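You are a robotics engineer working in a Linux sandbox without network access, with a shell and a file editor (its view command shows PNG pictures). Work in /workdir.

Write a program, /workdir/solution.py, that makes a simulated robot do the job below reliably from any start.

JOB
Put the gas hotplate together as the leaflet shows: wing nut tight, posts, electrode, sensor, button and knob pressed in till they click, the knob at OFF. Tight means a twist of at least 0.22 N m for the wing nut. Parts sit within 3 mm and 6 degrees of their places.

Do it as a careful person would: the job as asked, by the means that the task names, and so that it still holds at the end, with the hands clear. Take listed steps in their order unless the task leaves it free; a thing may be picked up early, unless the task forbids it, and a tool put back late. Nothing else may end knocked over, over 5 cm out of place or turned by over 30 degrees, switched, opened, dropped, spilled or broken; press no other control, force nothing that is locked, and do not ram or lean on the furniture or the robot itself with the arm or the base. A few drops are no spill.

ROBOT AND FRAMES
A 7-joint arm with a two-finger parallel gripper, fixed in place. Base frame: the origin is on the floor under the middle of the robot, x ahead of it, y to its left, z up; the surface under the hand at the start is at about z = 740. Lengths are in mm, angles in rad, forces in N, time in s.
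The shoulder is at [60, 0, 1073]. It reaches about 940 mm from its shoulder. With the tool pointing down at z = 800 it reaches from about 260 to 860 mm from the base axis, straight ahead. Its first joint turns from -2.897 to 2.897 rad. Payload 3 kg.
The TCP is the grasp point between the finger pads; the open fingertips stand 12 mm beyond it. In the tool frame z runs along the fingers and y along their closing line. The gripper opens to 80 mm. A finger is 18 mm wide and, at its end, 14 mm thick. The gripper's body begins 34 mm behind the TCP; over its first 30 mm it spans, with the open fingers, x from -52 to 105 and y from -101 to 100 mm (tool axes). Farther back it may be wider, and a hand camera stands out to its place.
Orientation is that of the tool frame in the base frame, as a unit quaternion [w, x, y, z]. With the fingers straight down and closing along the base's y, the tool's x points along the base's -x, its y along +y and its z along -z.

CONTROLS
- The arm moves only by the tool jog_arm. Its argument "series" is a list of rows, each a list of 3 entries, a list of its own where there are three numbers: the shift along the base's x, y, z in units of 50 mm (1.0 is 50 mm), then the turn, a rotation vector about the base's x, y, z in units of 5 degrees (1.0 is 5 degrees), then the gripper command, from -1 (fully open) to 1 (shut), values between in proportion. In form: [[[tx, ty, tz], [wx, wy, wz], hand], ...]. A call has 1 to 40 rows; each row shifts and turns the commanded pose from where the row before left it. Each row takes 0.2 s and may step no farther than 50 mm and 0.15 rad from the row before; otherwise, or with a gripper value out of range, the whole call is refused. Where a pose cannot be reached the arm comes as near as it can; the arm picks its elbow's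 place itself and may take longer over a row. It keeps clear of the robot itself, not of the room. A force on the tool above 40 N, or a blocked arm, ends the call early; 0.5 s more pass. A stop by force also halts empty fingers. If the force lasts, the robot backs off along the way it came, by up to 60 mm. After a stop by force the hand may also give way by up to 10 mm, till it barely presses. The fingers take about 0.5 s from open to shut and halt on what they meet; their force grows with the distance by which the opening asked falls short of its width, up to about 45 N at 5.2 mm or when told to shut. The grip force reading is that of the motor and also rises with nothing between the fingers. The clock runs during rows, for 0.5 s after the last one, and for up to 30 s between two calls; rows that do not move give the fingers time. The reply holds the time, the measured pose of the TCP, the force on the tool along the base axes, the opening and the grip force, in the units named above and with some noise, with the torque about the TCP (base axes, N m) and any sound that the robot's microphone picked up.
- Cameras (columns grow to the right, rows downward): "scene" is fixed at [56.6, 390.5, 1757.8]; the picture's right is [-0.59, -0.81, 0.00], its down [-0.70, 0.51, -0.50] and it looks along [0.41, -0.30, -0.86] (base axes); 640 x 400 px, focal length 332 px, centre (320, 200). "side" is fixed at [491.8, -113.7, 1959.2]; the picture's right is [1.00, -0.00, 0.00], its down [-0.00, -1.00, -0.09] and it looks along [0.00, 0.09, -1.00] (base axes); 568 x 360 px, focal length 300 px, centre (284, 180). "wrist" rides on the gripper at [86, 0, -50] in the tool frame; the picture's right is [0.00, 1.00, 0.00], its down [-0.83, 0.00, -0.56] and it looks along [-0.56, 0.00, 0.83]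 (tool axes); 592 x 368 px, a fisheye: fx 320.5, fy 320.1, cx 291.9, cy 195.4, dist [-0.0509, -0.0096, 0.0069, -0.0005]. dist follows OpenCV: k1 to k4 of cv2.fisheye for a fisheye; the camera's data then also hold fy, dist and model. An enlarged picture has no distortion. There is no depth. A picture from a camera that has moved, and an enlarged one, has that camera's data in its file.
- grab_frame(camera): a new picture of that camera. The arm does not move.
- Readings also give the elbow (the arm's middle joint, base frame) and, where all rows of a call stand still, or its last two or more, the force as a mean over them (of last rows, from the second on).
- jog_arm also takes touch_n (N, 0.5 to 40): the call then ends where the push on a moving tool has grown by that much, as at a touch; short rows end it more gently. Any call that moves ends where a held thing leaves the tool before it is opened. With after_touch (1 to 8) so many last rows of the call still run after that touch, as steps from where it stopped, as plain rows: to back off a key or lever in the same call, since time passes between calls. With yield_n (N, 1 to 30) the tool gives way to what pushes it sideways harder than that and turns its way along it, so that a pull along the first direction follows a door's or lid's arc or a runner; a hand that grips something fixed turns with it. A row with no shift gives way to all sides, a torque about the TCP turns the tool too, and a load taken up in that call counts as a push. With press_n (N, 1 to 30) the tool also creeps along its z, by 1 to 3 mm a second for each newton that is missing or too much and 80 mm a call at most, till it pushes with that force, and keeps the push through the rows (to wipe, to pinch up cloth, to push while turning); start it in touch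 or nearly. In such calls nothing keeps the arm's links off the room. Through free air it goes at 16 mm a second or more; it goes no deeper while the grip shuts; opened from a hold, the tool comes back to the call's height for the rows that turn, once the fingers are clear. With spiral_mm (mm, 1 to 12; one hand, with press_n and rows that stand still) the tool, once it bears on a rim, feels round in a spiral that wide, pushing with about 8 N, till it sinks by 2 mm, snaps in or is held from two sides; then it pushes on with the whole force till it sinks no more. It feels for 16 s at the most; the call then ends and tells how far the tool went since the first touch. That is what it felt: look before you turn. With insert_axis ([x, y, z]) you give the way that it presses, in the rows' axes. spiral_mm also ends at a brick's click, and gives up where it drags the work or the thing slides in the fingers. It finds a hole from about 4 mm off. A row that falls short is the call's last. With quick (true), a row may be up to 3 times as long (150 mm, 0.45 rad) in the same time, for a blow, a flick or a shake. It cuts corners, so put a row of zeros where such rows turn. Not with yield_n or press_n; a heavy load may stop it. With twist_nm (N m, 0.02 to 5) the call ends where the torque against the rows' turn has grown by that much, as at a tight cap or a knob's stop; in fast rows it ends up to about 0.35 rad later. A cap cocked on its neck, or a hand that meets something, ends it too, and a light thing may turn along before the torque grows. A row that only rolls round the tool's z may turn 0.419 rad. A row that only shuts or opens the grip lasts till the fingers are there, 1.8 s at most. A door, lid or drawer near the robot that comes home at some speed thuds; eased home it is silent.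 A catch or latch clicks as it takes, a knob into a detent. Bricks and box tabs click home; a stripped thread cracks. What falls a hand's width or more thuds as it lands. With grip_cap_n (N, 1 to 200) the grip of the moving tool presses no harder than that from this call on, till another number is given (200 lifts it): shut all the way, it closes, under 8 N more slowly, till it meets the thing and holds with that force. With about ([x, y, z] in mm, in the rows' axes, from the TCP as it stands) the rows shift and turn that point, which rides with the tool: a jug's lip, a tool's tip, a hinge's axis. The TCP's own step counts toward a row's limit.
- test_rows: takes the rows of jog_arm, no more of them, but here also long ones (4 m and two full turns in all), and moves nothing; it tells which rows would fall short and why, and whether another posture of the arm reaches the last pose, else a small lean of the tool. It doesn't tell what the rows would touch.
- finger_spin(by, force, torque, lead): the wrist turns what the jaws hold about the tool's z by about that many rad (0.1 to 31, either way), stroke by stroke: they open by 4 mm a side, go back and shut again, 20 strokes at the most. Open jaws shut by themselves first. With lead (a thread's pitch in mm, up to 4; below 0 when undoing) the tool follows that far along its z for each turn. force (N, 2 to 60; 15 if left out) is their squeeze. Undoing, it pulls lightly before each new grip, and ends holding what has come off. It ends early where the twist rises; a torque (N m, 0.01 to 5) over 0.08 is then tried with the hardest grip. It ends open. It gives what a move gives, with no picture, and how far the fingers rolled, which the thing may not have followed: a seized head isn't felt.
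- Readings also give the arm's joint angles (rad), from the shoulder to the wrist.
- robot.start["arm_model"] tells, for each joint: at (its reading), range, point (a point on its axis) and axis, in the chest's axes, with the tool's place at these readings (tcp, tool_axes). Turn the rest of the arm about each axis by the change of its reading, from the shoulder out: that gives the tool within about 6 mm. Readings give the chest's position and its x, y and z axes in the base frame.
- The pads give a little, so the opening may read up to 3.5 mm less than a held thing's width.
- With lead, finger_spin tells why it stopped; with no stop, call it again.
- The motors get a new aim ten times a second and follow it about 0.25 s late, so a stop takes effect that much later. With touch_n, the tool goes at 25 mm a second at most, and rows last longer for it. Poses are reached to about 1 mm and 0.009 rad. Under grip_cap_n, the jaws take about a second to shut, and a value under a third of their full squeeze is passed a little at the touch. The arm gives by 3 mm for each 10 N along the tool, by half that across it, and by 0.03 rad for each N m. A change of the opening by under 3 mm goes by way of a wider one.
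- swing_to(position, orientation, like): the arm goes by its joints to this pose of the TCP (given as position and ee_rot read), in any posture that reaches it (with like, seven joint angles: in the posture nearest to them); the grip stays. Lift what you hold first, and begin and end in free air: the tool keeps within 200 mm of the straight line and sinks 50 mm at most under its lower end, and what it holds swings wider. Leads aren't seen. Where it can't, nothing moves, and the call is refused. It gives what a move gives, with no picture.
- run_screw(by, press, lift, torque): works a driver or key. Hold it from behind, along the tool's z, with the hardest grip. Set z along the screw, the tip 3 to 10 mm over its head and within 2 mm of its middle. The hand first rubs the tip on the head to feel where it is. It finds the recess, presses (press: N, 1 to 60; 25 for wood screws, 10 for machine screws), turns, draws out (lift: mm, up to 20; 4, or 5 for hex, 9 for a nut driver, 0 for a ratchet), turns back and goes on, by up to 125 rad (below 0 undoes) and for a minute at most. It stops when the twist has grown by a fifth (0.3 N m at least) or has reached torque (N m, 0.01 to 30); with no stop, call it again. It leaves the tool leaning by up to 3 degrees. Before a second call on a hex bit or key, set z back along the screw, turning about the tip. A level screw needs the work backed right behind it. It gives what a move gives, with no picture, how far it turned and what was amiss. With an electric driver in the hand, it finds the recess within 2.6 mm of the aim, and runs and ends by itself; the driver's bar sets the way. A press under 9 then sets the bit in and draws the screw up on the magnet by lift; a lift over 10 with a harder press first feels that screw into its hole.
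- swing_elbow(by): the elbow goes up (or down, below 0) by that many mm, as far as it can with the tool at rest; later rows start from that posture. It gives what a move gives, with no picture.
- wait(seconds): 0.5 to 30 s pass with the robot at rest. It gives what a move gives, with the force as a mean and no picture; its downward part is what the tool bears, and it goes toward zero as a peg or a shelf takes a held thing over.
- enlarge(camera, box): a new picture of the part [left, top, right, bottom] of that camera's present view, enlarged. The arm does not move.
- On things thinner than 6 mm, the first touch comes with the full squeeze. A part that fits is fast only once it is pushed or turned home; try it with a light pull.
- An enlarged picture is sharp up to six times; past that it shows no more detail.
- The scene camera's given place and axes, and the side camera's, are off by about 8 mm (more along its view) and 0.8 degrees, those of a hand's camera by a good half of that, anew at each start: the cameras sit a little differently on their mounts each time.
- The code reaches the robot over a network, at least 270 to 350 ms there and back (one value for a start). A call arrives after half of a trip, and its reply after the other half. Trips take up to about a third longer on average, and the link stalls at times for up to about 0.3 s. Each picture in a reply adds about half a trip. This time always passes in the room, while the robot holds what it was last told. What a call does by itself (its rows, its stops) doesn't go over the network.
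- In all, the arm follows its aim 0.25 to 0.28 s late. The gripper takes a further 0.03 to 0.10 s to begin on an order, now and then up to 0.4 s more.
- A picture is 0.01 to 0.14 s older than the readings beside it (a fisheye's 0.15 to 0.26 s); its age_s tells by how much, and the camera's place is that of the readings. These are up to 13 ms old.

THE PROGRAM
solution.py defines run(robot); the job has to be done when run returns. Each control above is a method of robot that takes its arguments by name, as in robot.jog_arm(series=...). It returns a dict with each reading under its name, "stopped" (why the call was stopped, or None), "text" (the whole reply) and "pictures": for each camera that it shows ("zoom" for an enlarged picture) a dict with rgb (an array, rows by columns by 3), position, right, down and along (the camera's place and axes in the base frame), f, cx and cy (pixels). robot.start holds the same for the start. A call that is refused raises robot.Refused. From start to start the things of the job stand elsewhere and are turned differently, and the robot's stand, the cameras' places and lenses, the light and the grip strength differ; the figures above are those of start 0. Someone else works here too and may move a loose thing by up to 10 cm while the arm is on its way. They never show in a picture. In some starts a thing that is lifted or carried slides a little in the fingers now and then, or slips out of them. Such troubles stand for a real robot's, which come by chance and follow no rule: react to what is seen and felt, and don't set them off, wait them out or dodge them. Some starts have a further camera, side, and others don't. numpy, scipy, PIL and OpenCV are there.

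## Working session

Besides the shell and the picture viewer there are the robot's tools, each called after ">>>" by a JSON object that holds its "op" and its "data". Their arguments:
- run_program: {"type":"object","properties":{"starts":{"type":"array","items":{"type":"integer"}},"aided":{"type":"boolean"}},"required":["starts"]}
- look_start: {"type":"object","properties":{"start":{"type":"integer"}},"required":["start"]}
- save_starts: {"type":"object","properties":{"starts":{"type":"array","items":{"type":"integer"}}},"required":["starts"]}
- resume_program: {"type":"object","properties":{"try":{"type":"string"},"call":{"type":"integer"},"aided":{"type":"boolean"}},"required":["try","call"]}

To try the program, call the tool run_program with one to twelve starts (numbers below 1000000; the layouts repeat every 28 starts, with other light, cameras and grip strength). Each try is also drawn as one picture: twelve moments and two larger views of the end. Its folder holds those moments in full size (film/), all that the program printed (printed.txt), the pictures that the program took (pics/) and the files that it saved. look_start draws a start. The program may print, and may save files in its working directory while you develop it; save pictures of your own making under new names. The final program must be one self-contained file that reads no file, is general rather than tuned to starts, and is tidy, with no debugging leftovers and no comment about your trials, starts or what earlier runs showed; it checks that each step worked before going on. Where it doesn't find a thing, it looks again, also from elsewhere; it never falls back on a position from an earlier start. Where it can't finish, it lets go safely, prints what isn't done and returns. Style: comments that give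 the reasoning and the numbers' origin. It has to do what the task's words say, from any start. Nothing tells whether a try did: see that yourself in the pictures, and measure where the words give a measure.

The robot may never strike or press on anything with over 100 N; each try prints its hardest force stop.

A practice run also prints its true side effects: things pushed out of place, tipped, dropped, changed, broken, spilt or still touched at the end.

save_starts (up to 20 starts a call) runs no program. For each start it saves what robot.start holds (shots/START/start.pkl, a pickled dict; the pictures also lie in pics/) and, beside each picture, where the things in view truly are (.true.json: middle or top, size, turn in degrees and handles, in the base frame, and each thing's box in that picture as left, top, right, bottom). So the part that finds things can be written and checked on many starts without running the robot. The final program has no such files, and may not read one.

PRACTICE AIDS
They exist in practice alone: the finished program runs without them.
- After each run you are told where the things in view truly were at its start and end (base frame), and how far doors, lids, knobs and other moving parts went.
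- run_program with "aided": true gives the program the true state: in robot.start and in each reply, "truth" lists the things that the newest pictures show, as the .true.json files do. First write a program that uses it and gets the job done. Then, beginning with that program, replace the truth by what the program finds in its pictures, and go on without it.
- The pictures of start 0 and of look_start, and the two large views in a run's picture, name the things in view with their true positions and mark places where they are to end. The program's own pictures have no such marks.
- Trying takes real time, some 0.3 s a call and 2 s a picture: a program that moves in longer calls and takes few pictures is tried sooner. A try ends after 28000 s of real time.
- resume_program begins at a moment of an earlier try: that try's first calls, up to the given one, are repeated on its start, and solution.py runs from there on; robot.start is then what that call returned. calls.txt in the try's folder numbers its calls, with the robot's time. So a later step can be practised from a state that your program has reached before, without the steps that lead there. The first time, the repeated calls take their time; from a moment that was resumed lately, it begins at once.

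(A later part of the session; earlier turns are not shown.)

```bash
cd /workdir; cat dev/src/85_steps.py dev/src/90_run.py
```

```text
# ---------------------------------------------------------------- the leaflet's steps

# How each pressed part is held: the TCP's height on it and the width read. Then how far it is raised
# from its place at the start to its seat, and how far above that it first meets its socket or stem.
Fit = namedtuple("Fit", "height width raised entry leans")
PEG_LEANS = (0, 10, -10, 20, -20, 30, -30)
PRESSED = {ELECTRODE: Fit(46, 12.0, 19.8, 15, PEG_LEANS), SENSOR: Fit(43, 10.8, 19.8, 15, PEG_LEANS),
           POST: Fit(75, 15.6, 14.0, 13, PEG_LEANS), BUTTON: Fit(17, 18.0, 60.3, 13, PEG_LEANS),
           KNOB: Fit(15, 35.8, 60.2, 13, PEG_LEANS)}
HANDLE_WIDTH = 22.0
ARM_WIDTHS = {0: 12.8, 90: 12.0, 180: 12.8, 270: 12.0}  # as read between the pads, by the face that is up


def arm_grips(roll, leans, places, tips=(0,)):
    """Grips from the side of one face, leaning along the bar; the fingertips stop short of the far face.

    Tipping the hand sideways lifts one end of its body over the drum's rim.
    """
    return [(turn(X, roll + tip) @ move(place, 0, tip_depth(lean) - ARM.half_height(roll) + short + abs(tip) / 3)
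             @ pointing_down(yaw, lean), abs(lean) / 30 + abs(place) / 40 + (short - 2) / 2 + abs(tip) / 4)
            for short in (2, 5) for place in places for yaw in (0, 180) for lean in leans for tip in tips]


class Assembly:
    def __init__(self, robot):
        self.hand = Hand(robot)
        self.eye = Eye(self.hand)
        self.scene = Scene(self.hand, self.eye)
        self.mover = Mover(self.hand, self.eye, self.scene)

    def look_round(self):
        self.scene.find_drum()
        self.scene.calibrate()
        self.scene.survey()

    def ready(self, kind, seats):
        """The next loose part of a kind, set on its feet if it has fallen over."""
        for _ in range(5):
            part = self.scene.locate(kind, seats)
            if tilt_of(part.pose) < 15:
                return part
            self.set_upright(part)
        raise Trouble(f"the {kind.name} does not stay upright")

    def set_upright(self, part):
        """Turns a part about the level line between the pads: the hand leans one way, then the other.

        One that is upside down is just laid on its side, and one that is hemmed in is taken to where there is room.
        """
        mover, body = self.mover, BODIES[part.kind]
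        spin, tilt, clearing = turn(Z, body.spin), tilt_of(part.pose), self.scene.clearing(part)
        heading = np.degrees(np.arctan2(part.pose[1, 2], part.pose[0, 2])) + 360 * np.random.rand() * (tilt > 170)
        part.pose = move(*carry(part.pose, body.middle)) @ turn(Z, heading) @ turn(Y, tilt) @ spin @ move(*-body.middle)
        skin = carry(part.pose, body.skin)
        ground, grips = max(skin[:, 2].min(), np.median(self.scene.map(but=part).under(skin))), []
        for hold in body.holds:
            level = inverse(spin) @ move(z=hold) @ turn(Y, -tilt)
            room = (part.pose @ level)[2, 3] - ground
            grips += [(level @ move(z=max(tip_depth(lean) + 1.5 - room, 0)) @ pointing_down(yaw, lean), abs(lean) / 50)
                      for yaw in (0, 180) for lean in range(-50, 51, 10)]

        def resting(place, tilts):
            poses = [turn(Y, tilt) @ spin @ move(*-body.middle) for tilt in tilts]
            poses = [move(z=6 - carry(pose, body.skin)[:, 2].min()) @ pose for pose in poses]
            return np.concatenate([any_way_round(place, 30) @ pose for pose in poses])

        if part.kind in PEGS:  # it stands only in its hole
            transfer = mover.plan(part, grips, body.width, any_way_round(self.scene.homes[part.kind]) @ spin)
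            if transfer:
                if not mover.insert(mover.fetch(part, transfer, body.width, 20), (3, 5)):
                    raise Trouble(f"the {part.kind.name} does not go into the rack")
                return mover.let_go(transfer.target, body.width)
            beds = resting(self.scene.loose(PLATE)[0].pose @ move(z=PLATE_TOP), (90,))
            transfer = (mover.plan(part, grips, body.width, beds) or mover.plan_askew(part, body.width, beds, 0)
                        or mover.arrange(part, grips, body.width, beds))
        else:  # let go at a tilt of up to 25 degrees, it falls on its feet
            transfer = mover.arrange(part, grips, body.width, resting(clearing, (0, 12, 24, 90, 105, tilt)),
                                     np.repeat((0, 0.5, 2, 15, 16, 30), 12))
        mover.lower(mover.fetch(part, transfer, body.width, 10), 1.5, beyond=8, step=1.5)
        mover.let_go(move(z=-6) @ transfer.target, body.width, rough=True)

    def is_seated(self, part, seats):
        """A part that has slipped out of the fingers over its seat may have dropped right into it."""
        for seat in seats:
            shift, spin = difference(seat, part.pose)
            if length(shift[:2]) < 3 and abs(shift[2]) < 3 and length(spin) < 12:
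                part.pose, part.fitted = seat, True
        return part.fitted

    def fit_hub(self):
        """The hub's hexagon has its corners between the holes; the holes must face the saddles."""
        mover, seats = self.mover, any_way_round(self.scene.drum @ upright(0, 0, 22, 30), 60)
        hub = self.ready(HUB, seats[:1])
        if self.is_seated(hub, seats):
            return
        # The palm would meet the stud, so the hub is held by its top and drops the last 3 mm.
        transfer = mover.arrange(hub, grips_from_above(31), 58.3, move(z=7) @ seats)
        goal = move(z=-4) @ mover.fetch(hub, transfer, 58.3, 66)
        # The hexagon is 10 mm high.
        if mover.lower(goal, 4, beyond=0, step=3) > 3 and mover.lower(goal, 8, beyond=0) > 3:
            if mover.feel_for_hole(goal, 6) > 3:
                raise Trouble("the hub does not go onto the hexagon")
        mover.let_go(move(z=-7) @ transfer.target, 58.3, fitted=True)

    def free_seats(self):
        taken = [arm.centre for arm in self.scene.all(ARM) if arm.fitted]
        return np.array([seat for seat in self.scene.arm_seats()
                         if all(length(seat[:3, 3] - centre) > 20 for centre in taken)])

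    def urgency(self, arm):
        """First an arm that has fallen or is on the plate, which has to be free for the others; then the nearest."""
        return not arm.fallen, not self.on_plate(arm), arm.put_off, not arm.rough, length(arm.centre[:2])

    def fit_arms(self, count):
        """Seats arms till there are that many in the drum."""
        if any(arm.fallen for arm in self.scene.all(ARM)):
            self.scene.check_arms()
        while len(self.free_seats()) > 6 - count:
            self.scene.locate(PLATE)
            self.fit_arm()
            self.scene.check_arms()
            if any(arm.fallen for arm in self.scene.all(ARM)):
                raise Trouble("an arm does not lie in its seat")

    def fit_arm(self):
        """Brings one arm to a seat, by way of the plate where it has to be turned over.

        Level fingers cannot roll a bar that lies on the table. So it is taken with the hand leaning
        along it, stood on its end on the plate, taken again from the side of its ports and laid down.
        """
        mover, purpose = self.mover, None
        for _ in range(12):
            if purpose != "stand":
                arm = self.scene.locate(ARM, order=self.urgency)
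            purpose, transfer, width = self.plan_arm(arm)
            if purpose is None:
                arm.put_off += 1
                continue
            if purpose == "drag":
                mover.drag(arm, transfer)
                continue
            if purpose == "seat":
                goal = mover.fetch(arm, transfer, width, 40)  # high enough to clear the stud, should it have slid
                if not mover.insert(goal, (4, 7, 10)):
                    raise Trouble("the spigot does not go into the hub")
                return mover.let_go(transfer.target, width, fitted=True)
            goal = mover.fetch(arm, transfer, width, 12)
            # One that has swung down in the fingers meets the plate early, and is pushed level again.
            if mover.lower(goal, 1.5, beyond=8, step=1.5) > 14 and purpose == "bed":
                mover.lower(goal, 7, beyond=0, step=2)
            mover.let_go(transfer.target, width + 14)
        raise Trouble("the arm cannot be brought to its seat")

    def plan_arm(self, arm):
        """The next move of an arm: to a seat, onto its end, or just to where there is room."""
        plan, roll = self.mover.plan, ARM.uppermost(arm.pose)
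        if abs(arm.pose[2, 0]) > 0.9:  # it may slide along while it hangs upright, so it is measured again
            return "bed", plan(arm, self.standing_grips(arm.pose), ARM_WIDTHS[0], self.beds(0)), ARM_WIDTHS[0]
        grips = arm_grips(roll, (0, 12, -12, 24, -24, 35, -35, 45, -45), range(-22 if roll else -33, 34, 11),
                          (0, 5, -5, 10, -10) if arm.rough else (0,))
        width, options = ARM_WIDTHS[roll], []

        def best():
            return min((option for option in options if option[1]), key=lambda o: o[1].cost, default=(None, None))

        def wanting(cost):
            return best()[1] is None or best()[1].cost > cost

        if roll == 0:
            options.append(("seat", plan(arm, grips, width, self.free_seats())))
        elif arm.flat:
            options.append(("stand", plan(arm, grips, width, *self.stands(arm))))
        # One more move is worth about as much as working near a joint's end or close to other things.
        if wanting(6) and not (self.on_plate(arm) and best()[1]):
            options.append(("bed", plan(arm, grips, width, self.beds(roll), 5)))
        others = [other for other in self.scene.loose(ARM) if other is not arm]
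        if wanting(10) and not (arm.put_off or arm.rough or self.on_plate(arm)) and others:
            return None, None, width  # there may be more room once the others are gone
        if wanting(10) and not self.on_plate(arm):
            options.append(("drag", self.mover.plan_drag(arm, grips, width, self.beds(roll), 5)))
        if wanting(30):
            options.append(("bed", self.mover.plan_askew(arm, width, self.beds(roll), 6)))
        return *best(), width

    def on_plate(self, arm):
        return length(arm.centre - self.scene.loose(PLATE)[0].centre) < 130

    def beds(self, roll):
        """An arm lying on the plate; ports up, it rests on its spigot and its far end."""
        rest = move(z=11.5) @ turn(Y, 6.6) if roll == 0 else move(z=ARM.half_height(roll)) @ turn(X, -roll)
        plate = self.scene.loose(PLATE)[0].pose
        return any_way_round(plate @ move(z=PLATE_TOP), 20) @ rest

    @staticmethod
    def standing_grips(pose):
        """Grips on the upper half of a standing arm, from the side of its ports and a little above."""
        up = np.sign(pose[2, 0])
        grips = arm_grips(0, (-25, 25, -35, 35, -45, 45), (16 * up,))
        return [(grip, cost) for grip, cost in grips[:len(grips) // 2] if (pose @ grip)[2, 2] < 0]

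    def stands(self, arm):
        """An arm on either end on the plate, each with the cost of taking it from there and laying it down."""
        world, plate = self.scene.map(but=arm), self.scene.loose(PLATE)[0]
        spot = upright(*plate.pose[:2, 3], TABLE + PLATE_TOP + 49, yaw_of(self.scene.drum)) @ move(-40)
        stands, costs = [], []
        for end in (90, -90):
            poses = any_way_round(spot) @ turn(Y, end)
            best = np.inf
            for grip, cost in self.standing_grips(poses[0]):
                onward = self.hand.rate(world, self.beds(0) @ grip, 22)[1].min()
                best = np.minimum(best, self.hand.rate(world, poses @ grip, 22)[1] + cost + onward)
            stands += list(poses[np.isfinite(best)])
            costs += list(best[np.isfinite(best)])
        if not stands:
            raise Trouble("there is no room to stand an arm on the plate")
        return np.array(stands), np.array(costs) - min(costs)

    def fit_cover(self):
        mover, seats = self.mover, any_way_round(self.scene.drum @ move(z=62.5))
        cover = self.ready(COVER, seats[:1])
        if self.is_seated(cover, seats):
            return
        transfer = mover.arrange(cover, grips_from_above(15), 57.3, seats)
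        goal = mover.fetch(cover, transfer, 57.3, 30)
        if not mover.insert(goal, (4, 7, 10)):
            raise Trouble("the cover does not go down on the arms")
        mover.let_go(transfer.target, 57.3, fitted=True)

    def fit_nut(self):
        """The nut is held by its body, set on the stud and spun down until it turns too hard."""
        mover, hand, seats = self.mover, self.hand, any_way_round(self.scene.drum @ move(z=73.5))
        nut = self.ready(NUT, move(z=6) @ seats[:12:2])
        transfer = mover.arrange(nut, grips_from_above(14, (0, 180)), 16.6, seats)
        goal = mover.fetch(nut, transfer, 16.6, 22)
        # The thread takes hold 9 mm above the cover; 5 mm higher, the nut would stand on the stud's tip.
        gap = mover.lower(goal, 3, beyond=-6, step=1.5)
        if gap > 12.5:
            gap = mover.feel_for_hole(goal, 4)
        if not 6.5 < gap < 12 + SLIDE:
            raise Trouble("the wing nut does not meet the stud")
        hand.load = None
        for _ in range(7):  # a call makes about 3 mm
            stopped = hand.note(hand.robot.finger_spin(by=25, force=20, torque=0.35, lead=1.25))["stopped"]
            hand.aim, hand.opening = hand.pose, hand.width
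            travel = gap - (hand.pose[2, 3] - goal[2, 3])
            self.dbg_nut = travel
            # The strokes slip at about 0.3 N m, and say so; otherwise the twist has reached the 0.35 asked for.
            slipped = re.search(r"about ([\d.]+) N m", stopped or "")
            if stopped and travel > 4 and (float(slipped[1]) > 0.24 if slipped else "torque" in stopped):
                return mover.let_go(transfer.target, 30, fitted=True)
            if travel > 14 and not stopped:
                raise Trouble("the wing nut does not take the thread")
        mover.let_go(transfer.target, 30, fitted=True)
        raise Stuck("the wing nut does not come tight on the cover")

    def press_in(self, kind, place):
        """Presses a part into its socket or onto its stem, a little harder each time, till it clicks."""
        mover, hand, how = self.mover, self.hand, PRESSED[kind]
        seat = self.scene.drum @ move(*place, how.raised)
        part = self.ready(kind, [seat])
        # The knob's pointer runs along its x, and OFF is printed on the side away from the drum.
        targets = (seat @ turn(Z, 180))[None] if kind is KNOB else any_way_round(seat)
        transfer = mover.arrange(part, grips_from_above(how.height, leans=how.leans), how.width, targets)
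        goal = mover.fetch(part, transfer, how.width, how.entry + 6)
        hand.snapped = False
        for force in (5, 8, 10):
            gap = mover.lower(goal, force, beyond=2 + force / 3, step=1.5)
            if gap > SLIDE + 2 and not hand.snapped:
                gap = mover.feel_for_hole(goal, force)
                goal = move(*(hand.pose - goal)[:2, 3]) @ goal
            if hand.snapped:
                break
        if not hand.snapped and gap > SLIDE + 2:
            raise Trouble(f"the {kind.name} does not go in")
        mover.let_go(transfer.target, how.width, fitted=True)
        # Held fingers add friction; a press from above does not.
        for force in (10, 14, 20):
            if not hand.snapped:
                mover.feel_height(transfer.target @ move(z=kind.solid[:, 2].max()), force)
        if not hand.snapped:
            part.fitted, part.fallen = False, True
            raise Trouble(f"the {kind.name} does not click")
        self.scene.check_drum()

    def plate_path(self, plate):
        """Poses of the plate from the table to the posts, with its +x handle in the hand; and step sizes.

        It weighs 10 N, and the pads hold only a quarter of the moment that it has about a handle. So it
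        goes like a wheelbarrow: tipped up on the other handle, drawn to the nearest post, levered over
        that, and slid on till the ring on its underside can drop round all three posts.
        """
        frame = self.scene.drum @ turn(Z, -90)

        def tipped(pose, tilt):
            pose = pose @ move(-203, 0, 11) @ turn(Y, -tilt) @ move(203, 0, -11)
            feet = carry(pose, [(-133, 0, 0), (-203, 0, 11)])[:, 2] - (0, 5)  # the ring, the handle's rounded end
            return move(z=TABLE - feet.min()) @ pose

        def on_post(tilt, contact):
            return frame @ move(-107, 0, 100) @ turn(Y, -tilt) @ move(-contact, 0, -6)

        # At 14 degrees the handle is above the drum's rim; from then on the underside stays 25 mm over the post.
        found, plate = plate, self.scene.homes[PLATE]
        if plate[:3, 0] @ frame[:3, 0] < 0:
            plate = plate @ turn(Z, 180)
        path = [(tipped(plate, tilt), 10) for tilt in (0, 5, 14)]
        for share, tilt, place in ((0.4, 21, -275), (0.9, 28, -150), (1, 36, -85)):
            shift, spin = difference(frame @ move(place), plate)
            aside = (1 - share) * (shift @ frame[:3, 1])
            path.append((tipped(frame @ move(place, -aside) @ turn(Z, (share - 1) * spin[2]), tilt), 12))
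        # At 36 degrees the underside clears the drum's rim and meets the post 34 mm behind its middle.
        path += [(on_post(36, -34.5), 6)] + [(on_post(tilt, -30), 6) for tilt in (30, 23, 16, 9)]
        path += [(on_post(9, -107), 5), (on_post(4, -107), 2), (on_post(0, -107), 2)]
        # If it has slipped out of the fingers on the way, it goes on from the nearest of these poses that lifts it.
        ends = np.array([200 * X, -200 * X])
        apart = [length(carry(pose, ends) - carry(found, ends)).sum()
                 + 1000 * (carry(pose, ends)[0, 2] < carry(found, ends)[0, 2] + 5) for pose, _ in path]
        return [(found, 6)] + path[np.argmin(apart):]

    def take_plate(self, plate, path):
        """Grips the +x handle in the way that lets the arm follow the whole path most easily."""
        hand, world = self.hand, self.scene.map()
        grips = np.array([move(place) @ grip for place in (180, 192)
                          for grip, _ in grips_from_above(14, (0, 180), range(-30, 31, 10))])
        starts, costs = hand.rate(world, plate.pose @ grips, 34)
        q, worst = starts, np.zeros(len(grips))
        for pose in path:
            q, solved = hand.kin.solve(pose @ grips, q, 20, 0.1)
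            worst = np.maximum(worst, np.where(solved, hand.kin.strain(q), np.inf))
        k = (costs + worst + (grips[:, 0, 3] - 180) / 12).argmin()
        self.dbg_plate = costs, worst
        if np.isinf(costs[k] + worst[k]):
            raise Trouble("the hand has no room to take the plate")
        pose = plate.pose @ grips[k]
        opening = self.mover.room_to_open(world, pose, HANDLE_WIDTH + 3)
        self.mover.grasp(plate, Transfer(0, grips[k], pose, starts[k], None, None, opening), HANDLE_WIDTH)

    def fit_plate(self):
        scene, hand, mover = self.scene, self.hand, self.mover
        if not any(plate.fitted for plate in scene.all(PLATE)):
            plate = scene.locate(PLATE)
            if plate.pose[:3, 0] @ scene.drum[:3, 1] > 0:
                plate.pose = plate.pose @ turn(Z, 180)
            path = self.plate_path(plate.pose)
            self.take_plate(plate, [pose for pose, _ in path])
            for done, (pose, step) in enumerate(path):
                if not hand.go(pose @ mover.grip, step=step):
                    hand.go(*(pose @ mover.grip for pose, _ in path[done::-1]), step=8)
                    mover.let_go(path[0][0], HANDLE_WIDTH)
                    raise Trouble("the plate was stopped on its way")
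                self.watch_plate()
            mover.let_go(path[-1][0], HANDLE_WIDTH, fitted=True)
        self.centre_plate(scene.all(PLATE)[0])

    def centre_plate(self, plate):
        """The ring leaves some play, and may have come down on a post: looks, corrects, and feels."""
        scene, mover = self.scene, self.mover
        for _ in range(4):
            seat = scene.check_plate(plate)
            shift, spin = difference(seat, plate.pose)
            if length(shift[:2]) < 1.8 and abs(spin[2]) < 3:
                tops = [scene.drum @ move(*socket, PLATE_SEAT + PLATE_TOP) for socket in POST_SOCKETS]
                if all(abs(mover.feel_height(top)) < 2.5 for top in tops):
                    return
            self.take_plate(plate, [seat])
            self.hand.go(seat @ mover.grip, step=1, settle=2)
            mover.let_go(seat, HANDLE_WIDTH, fitted=True)
        raise Trouble("the plate does not settle on the posts")

    def watch_plate(self):
        pass


def leaflet_steps(job):
    steps = [("survey", job.look_round), ("hub", job.fit_hub)]
    steps += [(f"burner arm {count}", partial(job.fit_arms, count)) for count in range(1, 7)]
    steps += [("cover", job.fit_cover), ("wing nut", job.fit_nut)]
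    pressed = [(ELECTRODE, WHITE_SOCKET), (SENSOR, COPPER_SOCKET), *((POST, socket) for socket in POST_SOCKETS),
               (BUTTON, SPARK_STEM), (KNOB, VALVE_SHAFT)]
    steps += [(kind.name, partial(job.press_in, kind, place)) for kind, place in pressed]
    return steps + [("plate", job.fit_plate)]


def achieve(job, name, step):
    for attempt in range(12):
        try:
            if attempt and job.scene.homes:  # whatever went wrong may have shifted the drum
                job.scene.check_drum()
            step()
            print(f"{name}: done")
            return True
        except Trouble as trouble:
            print(f"{name}: {trouble}")
            job.mover.recover()
            if isinstance(trouble, Stuck):
                break
    return False


def run(robot):
    job = Assembly(robot)
    steps = leaflet_steps(job)
    while steps and achieve(job, *steps[0]):
        del steps[0]
    job.hand.rise(100)
    if steps:
        print("Not done:", ", ".join(name for name, _ in steps))
```

```bash
cd /workdir; cat dev/src/70_scene.py
```

```text
# ---------------------------------------------------------------- where everything is

class Part:
    def __init__(self, kind, pose, fallen=False):
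        self.kind, self.pose = kind, pose
        self.fitted = False  # it is in its place on the hotplate
        self.flat = False  # an arm that is known to lie level
        self.doubted = False
        self.put_off = 0  # how often it was too hard to get at, and others were taken first
        self.fallen = fallen  # it is somewhere near this pose, in any attitude
        self.trail = []  # places on the way that it was being carried along when it fell
        self.rough = False  # it has been found after a fall, and is known to a few mm only

    @property
    def centre(self):
        return carry(self.pose, self.kind.middle)


LOOSE = ((LEAFLET, 1), (PLATE, 1), (RACK, 1), (TRAY, 1), (HUB, 1), (COVER, 1), (KNOB, 1), (BUTTON, 1), (NUT, 1),
         (ARM, 6))
TABLE_HALF = np.array([360.0, 618.0])
FOUND = 0.3  # parts score 0.4 to 0.9 where they are, other things less than 0.2


class Scene:
    """Finds the things on the table and keeps track of them."""

    def __init__(self, hand, eye):
        self.hand, self.eye = hand, eye
        self.drum = self.table = None
        self.parts = []
        self.room = HeightMap()
        self.homes = {}  # where a part of each kind last stood, on the table or in the rack
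        self.misses = []  # where the fingers shut on nothing

    def all(self, kind):
        return [part for part in self.parts if part.kind is kind]

    def loose(self, kind):
        """The loose parts of a kind, fallen ones first; the table is searched again if none is known."""
        for _ in range(2):
            if all(part.fitted for part in self.all(kind)):
                self.survey()
        if all(part.fitted for part in self.all(kind)):
            self.parts.append(Part(kind, self.homes.get(kind, self.drum), fallen=True))
        return sorted((part for part in self.all(kind) if not part.fitted),
                      key=lambda part: (not part.fallen, not part.rough))

    def map(self, but=None, floor=TABLE):
        world = HeightMap()
        np.maximum(self.room.heights, floor, out=world.heights)
        world.add(carry(self.drum, DRUM_SOLID))
        for part in self.parts:
            if part is not but and not part.fallen:
                world.add(carry(part.pose, part.kind.solid))
        return world

    def clearing(self, part):
        """A place on the table with room all round, at a handy distance from the robot."""
        world = self.map(but=part)
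        places = world.places()[::4, ::4]
        free = (places[..., 2] < TABLE + 2) & self.on_table(places, -40)
        room = ndimage.distance_transform_edt(free) * 4 * world.CELL
        merit = np.minimum(room, 130) - np.abs(length(places[..., :2]) - 600) / 5
        return upright(*places.reshape(-1, 3)[merit.argmax()])

    def from_above(self, target):
        """Sides to look from: straight above, else ever more from the robot's side."""
        home = np.degrees(np.arctan2(-target[1], -target[0]))
        return [(home, 0), (home, 12), (home + 60, 20), (home - 60, 20), (home, 25), (home + 180, 15), (home, 40)]

    def wide_view(self, world, place, height):
        target = np.array([*place[:2], TABLE])
        self.eye.aim(world, target + 100 * Z, height - 100, self.from_above(target),
                     yaw_of(self.drum) + np.array([0, -20, 20, -45, 45]))
        return self.eye.picture()

    def find_drum(self):
        """Finds the drum from high up, then the table's edges and the leaflet, the only tall thing."""
        unknown = HeightMap()
        unknown.heights[:] = TABLE + 260
        for x, y in ((560, 0), (480, -350), (480, 350), (650, 0)):
            self.eye.aim(unknown, (x, y, TABLE + 300), 340, [(180, 0), (180, 15)], [0])
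            self.drum = spot_drum(self.eye.picture())
            if self.drum is not None:
                break
        else:
            raise Trouble("the drum is not to be seen")
        views = []
        for y in (350, -150):
            target = carry(self.drum, (-60, y, 320))
            self.eye.aim(unknown, target, 280, self.from_above(target), [yaw_of(self.drum)])
            views.append(self.eye.picture())
        self.find_table(views)
        self.parts = self.search(LEAFLET, views, 1, reach=600)

    def find_table(self, views):
        """Past the table's far and left edges are walls, past the right one a bench."""
        edge = rectangle(-TABLE_HALF[0], TABLE_HALF[0], -TABLE_HALF[1], TABLE_HALF[1], 0, 80)
        guesses = [self.drum @ move(x, y) for x in (20, 120) for y in (-60, 60, 180)]
        self.table, support = max((fit(views, lambda eye: edge, guess, (80, 80, 0.01, 0.01, 0.01, 4),
                                       (20, 14, 9, 6, 4, 2.5), WARM) for guess in guesses), key=lambda f: f[1])
        if support < 0.25:
            raise Trouble("the table's edges are not to be seen")
        x, y, _ = np.moveaxis(carry(inverse(self.table), self.room.places()), -1, 0)
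        self.room.heights[y < -TABLE_HALF[1] - 170] = TABLE + 150
        self.room.heights[(x > TABLE_HALF[0] + 10) | (y > TABLE_HALF[1] + 10)] = TABLE + 2000

    def calibrate(self):
        """Five views of the drum from all round tell both its place and how the camera sits."""
        world, centre, views = self.map(floor=TABLE + 90), carry(self.drum, (-35, 0, 45)), []
        for yaw, tilt, distance in ((-90, 25, 260), (0, 0, 330), (0, 35, 250), (90, 25, 260), (160, 0, 250)):
            yaw += yaw_of(self.drum)
            sides = [(yaw + 180 + aside, tilt * share) for share in (1, 0.5) for aside in (0, -40, 40)]
            with suppress(Trouble):
                self.eye.aim(world, centre + 50 * Z * (tilt == 0), distance - 50 * (tilt == 0), sides,
                             yaw + np.array([0, -25, 25, -50, 50]), blind=True)
                views.append(self.eye.picture(centre, 190))
        if len(views) < 3:
            raise Trouble("the camera cannot be brought round the drum")
        self.drum, support, self.eye.mount = fit(views, drum_outline, self.drum, (20, 20, 0.3, 0.01, 0.01, 5),
                                                 (12, 9, 6, 4, 2.5, 1.5, 1, 1, 0.7), mount=self.eye.mount)
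        if support < 0.5:
            raise Trouble("the drum could not be measured")

    def screen(self, view, kind):
        """Blanks the tall things, which hide parts and have patterns that could pass for them."""
        for solid in DRUM_HULLS:
            view.hide(carry(self.drum, solid))
        for part in self.parts:
            if (part.kind is LEAFLET and kind is not LEAFLET) or (part.kind in PEGS and kind is ARM):
                view.hide(carry(part.pose, part.kind.solid[::37]))

    def on_table(self, points, margin):
        return (np.abs(carry(inverse(self.table), points)[..., :2]) < TABLE_HALF - margin).all(-1)

    def clashes(self, part, others, ground):
        """Is it off the table, inside something, or just another thing seen once more?"""
        if not self.on_table(part.centre, 8):
            return True
        top = carry(part.pose, np.linspace(-45 * X, 45 * X, 10)) + 7 * Z
        if part.kind is ARM and np.mean(ground.headroom(top[:, None], 2) < 5) > 0.3:
            return True
        for other in others:
            x, y, _ = carry(inverse(other.pose), part.centre)
            if other.kind is ARM and part.kind is ARM:
                offset = carry(turn(Z, -yaw_of(other.pose)), part.centre - other.centre)
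                if abs(offset[0]) < 60 and abs(offset[1]) < 9 and abs(other.pose[:3, 0] @ part.pose[:3, 0]) > 0.9:
                    return True
            elif other.kind is not ARM and other.kind.radius < 40 and np.hypot(x, y) < other.kind.radius + 4:
                return True
        return False

    def search(self, kind, views, wanted, centre=None, reach=270, but=None):
        """The parts of a kind that show best in these views, leaving out those already known."""
        known = [part for part in self.parts if part is not but and not part.fallen]
        ground, found, guesses = HeightMap(), [], []
        for part in known:
            if part.kind in (PLATE, RACK, TRAY):
                ground.add(carry(part.pose, part.kind.solid))
        for view in views:
            self.screen(view, kind)
            middle, window = (view.pose[:3, 3], reach) if centre is None else (centre, reach + kind.radius + 10)
            guesses += kind.guesses(view, middle, window, yaw_of(self.drum))
        guesses = [Part(kind, guess) for _, guess in sorted(guesses, key=lambda g: -g[0])
                   if centre is None or length(guess[:2, 3] - centre[:2]) < reach]
        for part in [guess for guess in guesses if not self.clashes(guess, known, ground)][:14 * wanted]:
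            if any(score > 0.45 and length(part.centre - other.centre) < 20 for score, other in found):
                continue
            seeing = [view for view in views if view.colours(part.centre[None])[1][0]]
            seeing.sort(key=lambda view: length(view.pose[:2, 3] - part.centre[:2]))
            if seeing:
                part.pose, score = kind.refine(seeing[:3], part.pose)
                found.append((score, part))
        kept, least = [], FOUND - 0.1 * (kind is ARM and reach > 50)  # from afar an arm's ports may not show
        for score, part in sorted(found, key=lambda f: -f[0]):
            if score > least and len(kept) < wanted and not self.clashes(part, known + kept, ground):
                kept.append(part)
        return kept

    def survey(self):
        """Looks over the whole table, in two rows of five views, for all that is still loose."""
        world, views = self.map(floor=TABLE + 90), []
        rows = np.linspace(110 - TABLE_HALF[1], TABLE_HALF[1] - 240, 5)
        jitter = np.random.uniform(-25, 25, 2) * (len(self.parts) > 1)  # a second survey sees it from elsewhere
        for x, y in [(-230, y) for y in rows] + [(70, y) for y in rows[::-1]]:
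            with suppress(Trouble):
                views.append(self.wide_view(world, carry(self.table, (x + jitter[0], y + jitter[1], 0)), 360))
        self.take_stock(views)

    @staticmethod
    def stays(part, views):
        pose, support = fit(views, part.kind.outline, part.pose, tint=part.kind.tint)
        return support > 0.2 and length(carry(pose, part.kind.middle) - part.centre) < 6

    def take_stock(self, views):
        self.parts = [part for part in self.parts if part.fitted or part.fallen or part.kind is LEAFLET
                      or (part.kind is RACK and self.stays(part, views))]
        for kind, count in LOOSE:
            if len(self.all(kind)) < count:
                self.parts += self.search(kind, views, count - len(self.all(kind)))
            for rack in self.all(RACK) if kind is RACK else []:
                for peg, x in RACK_PLACES:
                    guess = rack.pose @ move(x)
                    views.sort(key=lambda view: length(view.pose[:2, 3] - guess[:2, 3]))
                    self.homes.setdefault(peg, guess)
                    if peg.refine(views[:2], guess)[1] > 0.1:
                        self.parts.append(Part(peg, guess))

    def close_views(self, part):
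        """A view from above; for an arm, whose height is not known, one from each side."""
        world, centre, kind = self.map(but=part), part.centre, part.kind
        if kind is not ARM:
            self.eye.aim(world, centre, 170 + 1.1 * kind.radius, self.from_above(centre))
            return [self.eye.picture(centre, kind.radius + 35)]
        views, yaw = [], yaw_of(part.pose)
        sides = [[(yaw + side + off, tilt) for off, tilt in ((0, 20), (45, 25), (-45, 25), (0, 6))]
                 + self.from_above(centre)[::-1] for side in (90, -90)]
        for choices in sides:
            taken = self.eye.aim(world, centre, 210, choices)
            sides[1][:] = [side for side in sides[1] if length(np.subtract(polar(side[1], side[0]),
                                                                           polar(taken[1], taken[0]))) > 18]
            views.append(self.eye.picture(centre, 80))
        return views

    def views_round(self, centre, distance, radius, blind):
        """Pictures from three sides that differ by 20 degrees or more."""
        world, home, views = self.map(), self.from_above(centre)[0][0], []
        sides = [(home + aside, tilt) for tilt in (26, 13) for aside in (60, -60, 180, 0, 120, -120)]
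        sides[2:2] = [(home, 0)]
        sides += [(home + aside, 42) for aside in (0, 40, -40)]
        self.hand.set_opening(80)
        with suppress(Trouble):
            for _ in range(3):
                bearing, tilt = self.eye.aim(world, centre, distance, sides, blind=blind)
                sides = [side for side in sides if length(np.subtract(polar(*side[::-1]), polar(tilt, bearing))) > 20]
                views.append(self.eye.picture(centre, radius))
        return views

    def measure(self, part):
        """Measures a part from close by; True if it stands about where it was thought to."""
        views = self.close_views(part)
        for found in self.search(part.kind, views, 1, part.centre, 20, but=part):
            part.pose, part.rough = found.pose, False
            self.homes[part.kind] = part.pose
            if part.kind is ARM:
                self.lay_flat(part, views)
            return True
        return False

    def look_near(self, part):
        """Looks for a part as far round as someone may have moved it, and measures it there."""
        view, pose = self.wide_view(self.map(), part.centre, 330), part.pose
        for found in self.search(part.kind, [view], 1, part.centre, 130, but=part):
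            part.pose = found.pose
            if self.measure(part):
                return True
        part.pose = pose
        return False

    def hide_lookalikes(self, views, part):
        """Blanks what is known and could pass for this part, and places where it was grasped at in vain twice."""
        pale = part.kind in (POST, ELECTRODE, ARM)
        hulls = [carry(other.pose, other.kind.solid[::7]) for other in self.parts
                 if other is not part and not other.fallen and other.kind not in (PLATE, RACK, TRAY)
                 and (not other.fitted or (pale and other.kind in (ARM, *PEGS)))]
        hulls += [carry(self.drum, piece) for piece in DRUM_EDGES if pale]
        hulls += [place + shell((-12, -12, -5), (12, 12, 5), 24) for place in self.misses
                  if np.sum(length(np.array(self.misses) - place) < 12) > 1]
        for view in views:
            for hull in hulls:
                view.hide(hull)

    def hunt(self, part, place, seats):
        """Finds a part in any attitude near a place: first from afar, then the likeliest from close by."""
        body, ground, size = BODIES[part.kind], self.map(but=part), max(part.kind.radius - 50, 0)
        dark = np.array([self.drum[:2, 3]] + [plate.centre[:2] for plate in self.all(PLATE)])

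        def look(centre, distance, reach, blind):
            views = self.views_round(centre, distance + size, reach + 60 + size, blind)
            self.hide_lookalikes(views, part)
            return views, body.find(views, ground, dark, centre, reach, seats) if len(views) > 1 else []

        looked, found = [], []
        for score, pose in look(np.array([*place[:2], TABLE + 40]), 290, 120, True)[1]:
            centre = carry(pose, body.middle)
            fresh = all(length(centre - other) > 25 for other in looked)
            if score > 0.2 and len(looked) < 3 and fresh and self.on_table(centre, 0):
                looked.append(centre)
                views, near = look(centre, 210, 20, False)
                found += [(*best, views) for best in near[:1]]
                if found and found[-1][0] > 0.55:
                    break
        score, pose, views = max(found, key=lambda f: f[0], default=(0, None, None))
        if score < FOUND:
            return False
        if part.kind is ARM:  # how it is rolled does not matter till it lies on the plate
            pose = ARM.levelled(pose) @ turn(X, ARM.uppermost(pose) + 180) if abs(pose[2, 0]) < 0.9 else pose
        elif tilt_of(pose) < 15 or part.kind is PLATE:
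            pose = part.kind.refine(views, pose, (0.5, 0.5, 0.01, 0.01, 0.01, 5))[0]
        part.pose, part.rough, part.flat = pose, True, False
        if tilt_of(pose) < 10 and abs(pose[2, 3] - TABLE) < 3:
            self.measure(part)
        return True

    def locate(self, kind, seats=(), order=None):
        """The next loose part of a kind, freshly measured; order ranks them, and it may have fallen into seats."""
        for _ in range(4):
            part = min(self.loose(kind), key=order or (lambda part: 0))
            holes = [*seats, self.homes[kind]] if kind in PEGS and kind in self.homes else seats
            places = [part.centre, *part.trail]
            if part.fallen:  # it may have rolled anywhere
                grid = [carry(self.table, (x, y, 0)) for x in (-270, -90, 90, 270) for y in range(-540, 541, 180)]
                places += sorted(grid, key=lambda place: length(place - part.centre))
            if (not (part.fallen or part.rough) and self.measure(part)
                    or (kind is ARM or not (part.fallen or part.rough)) and self.look_near(part)
                    or any(self.hunt(part, place, holes) for place in places)):
                part.fallen, part.trail = False, []
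                return part
            if part.fallen:
                raise Stuck(f"the {kind.name} is nowhere to be seen")
            self.survey()
        raise Trouble(f"the {kind.name} cannot be made out")

    def still_there(self, part):
        """A last look from just above the grip, since someone may have moved the part meanwhile."""
        if part.doubted or part.rough:  # it has been measured again after such a look, or would not pass one
            part.doubted = False
            return True
        view = self.eye.picture(part.centre, part.kind.radius + 25)
        if part.kind is not ARM:
            pose, support = fit([view], part.kind.outline, part.pose, tint=part.kind.tint)
        elif abs(part.pose[2, 0]) < 0.9:
            pose, support = ARM.fit_face([view], part.pose, (3, 0.3, 0.3, 0.01, 0.3, 0.3))
        else:
            return True
        sight = unit(part.centre - view.pose[:3, 3])  # along this, one picture tells little
        part.doubted = support < 0.2 or length(np.cross(carry(pose, part.kind.middle) - part.centre, sight)) > 3
        return not part.doubted

    def check_drum(self):
        """Looks down into the drum, follows it if it has shifted, and returns that view."""
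        centre = carry(self.drum, (-25, 0, 60))
        self.eye.aim(self.map(), centre + 40 * Z, 250, self.from_above(centre))
        view = self.eye.picture(centre, 175)
        drum, support = max((fit([view], drum_outline, self.drum @ turn(Z, yaw), sigmas=(14, 9, *FINE))
                             for yaw in (0, -6, 6, -12, 12)), key=lambda f: f[1])
        shift, spin = difference(drum, self.drum)
        if support > 0.4 and (length(shift) > 1.2 or length(spin) > 0.6):
            for part in self.parts:
                if part.fitted:
                    part.pose = drum @ inverse(self.drum) @ part.pose
            self.drum = drum
        return view

    def arm_seats(self):
        return np.array([self.drum @ turn(Z, bearing) @ move(63.5, 0, 56.5) for bearing in ARM_BEARINGS])

    def check_arms(self):
        """Looks whether the fitted arms lie in their seats, and whether a fallen one has landed in its own."""
        view = self.check_drum()
        for seat in self.arm_seats():
            there = [arm for arm in self.all(ARM)
                     if (arm.fitted or arm.fallen) and length(arm.centre[:2] - seat[:2, 3]) < 25]
            for arm in sorted(there, key=lambda arm: arm.fallen)[:1]:
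                arm.fitted = ARM.lies_at([view], seat) or ARM.lies_at(self.close_views(Part(ARM, seat)), seat)
                arm.pose, arm.fallen = seat, not arm.fitted

    def check_plate(self, plate):
        """Measures the plate on the posts, and the drum by its panel; returns where the plate belongs."""
        centre = carry(self.drum, (-30, 0, 100))
        self.eye.aim(self.map(), centre + 40 * Z, 300, self.from_above(centre))
        view = self.eye.picture(centre, 215)
        pose, support = fit([view], PLATE.outline, plate.pose, sigmas=(12, 9, *FINE))
        if support < 0.4:
            plate.fitted, plate.fallen = False, True
            raise Trouble("the plate does not lie on the posts")
        plate.pose, _ = fit([view], lambda eye: HANDLES, pose, (0.01, 0.01, 0.01, 0.01, 0.01, 5), tint=WARM)
        drum, support = fit([view], lambda eye: PANEL[PANEL[:, 0] < -160], self.drum, (9, 9, 0.01, 0.01, 0.01, 0.01))
        if support > 0.4 and length(difference(drum, self.drum)[0]) > 1.5:
            self.drum = drum
        return self.drum @ upright(0, 0, PLATE_SEAT, -90)

    def lay_flat(self, part, views):
        """An arm on its side or back, with only level ground under it, lies flat on that."""
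        roll, world = ARM.uppermost(part.pose), self.map(but=part)
        ground = world.under(carry(part.pose, ARM.solid[::7]))
        level = np.median(ground) + ARM.half_height(roll)
        part.flat = roll != 0 and np.ptp(ground) < 2 and abs(part.pose[2, 3] - level) < 5 and abs(part.pose[2, 0]) < 0.1
        if part.flat:
            guess = upright(*part.pose[:2, 3], level, yaw_of(part.pose)) @ turn(X, -roll)
            slack = (3, 3, 0.01, 0.01, 0.01, 3) if roll == 180 else (3, 0.01, 3, 0.01, 3, 0.01)
            part.pose = ARM.fit_face(views, guess, slack)[0]
```

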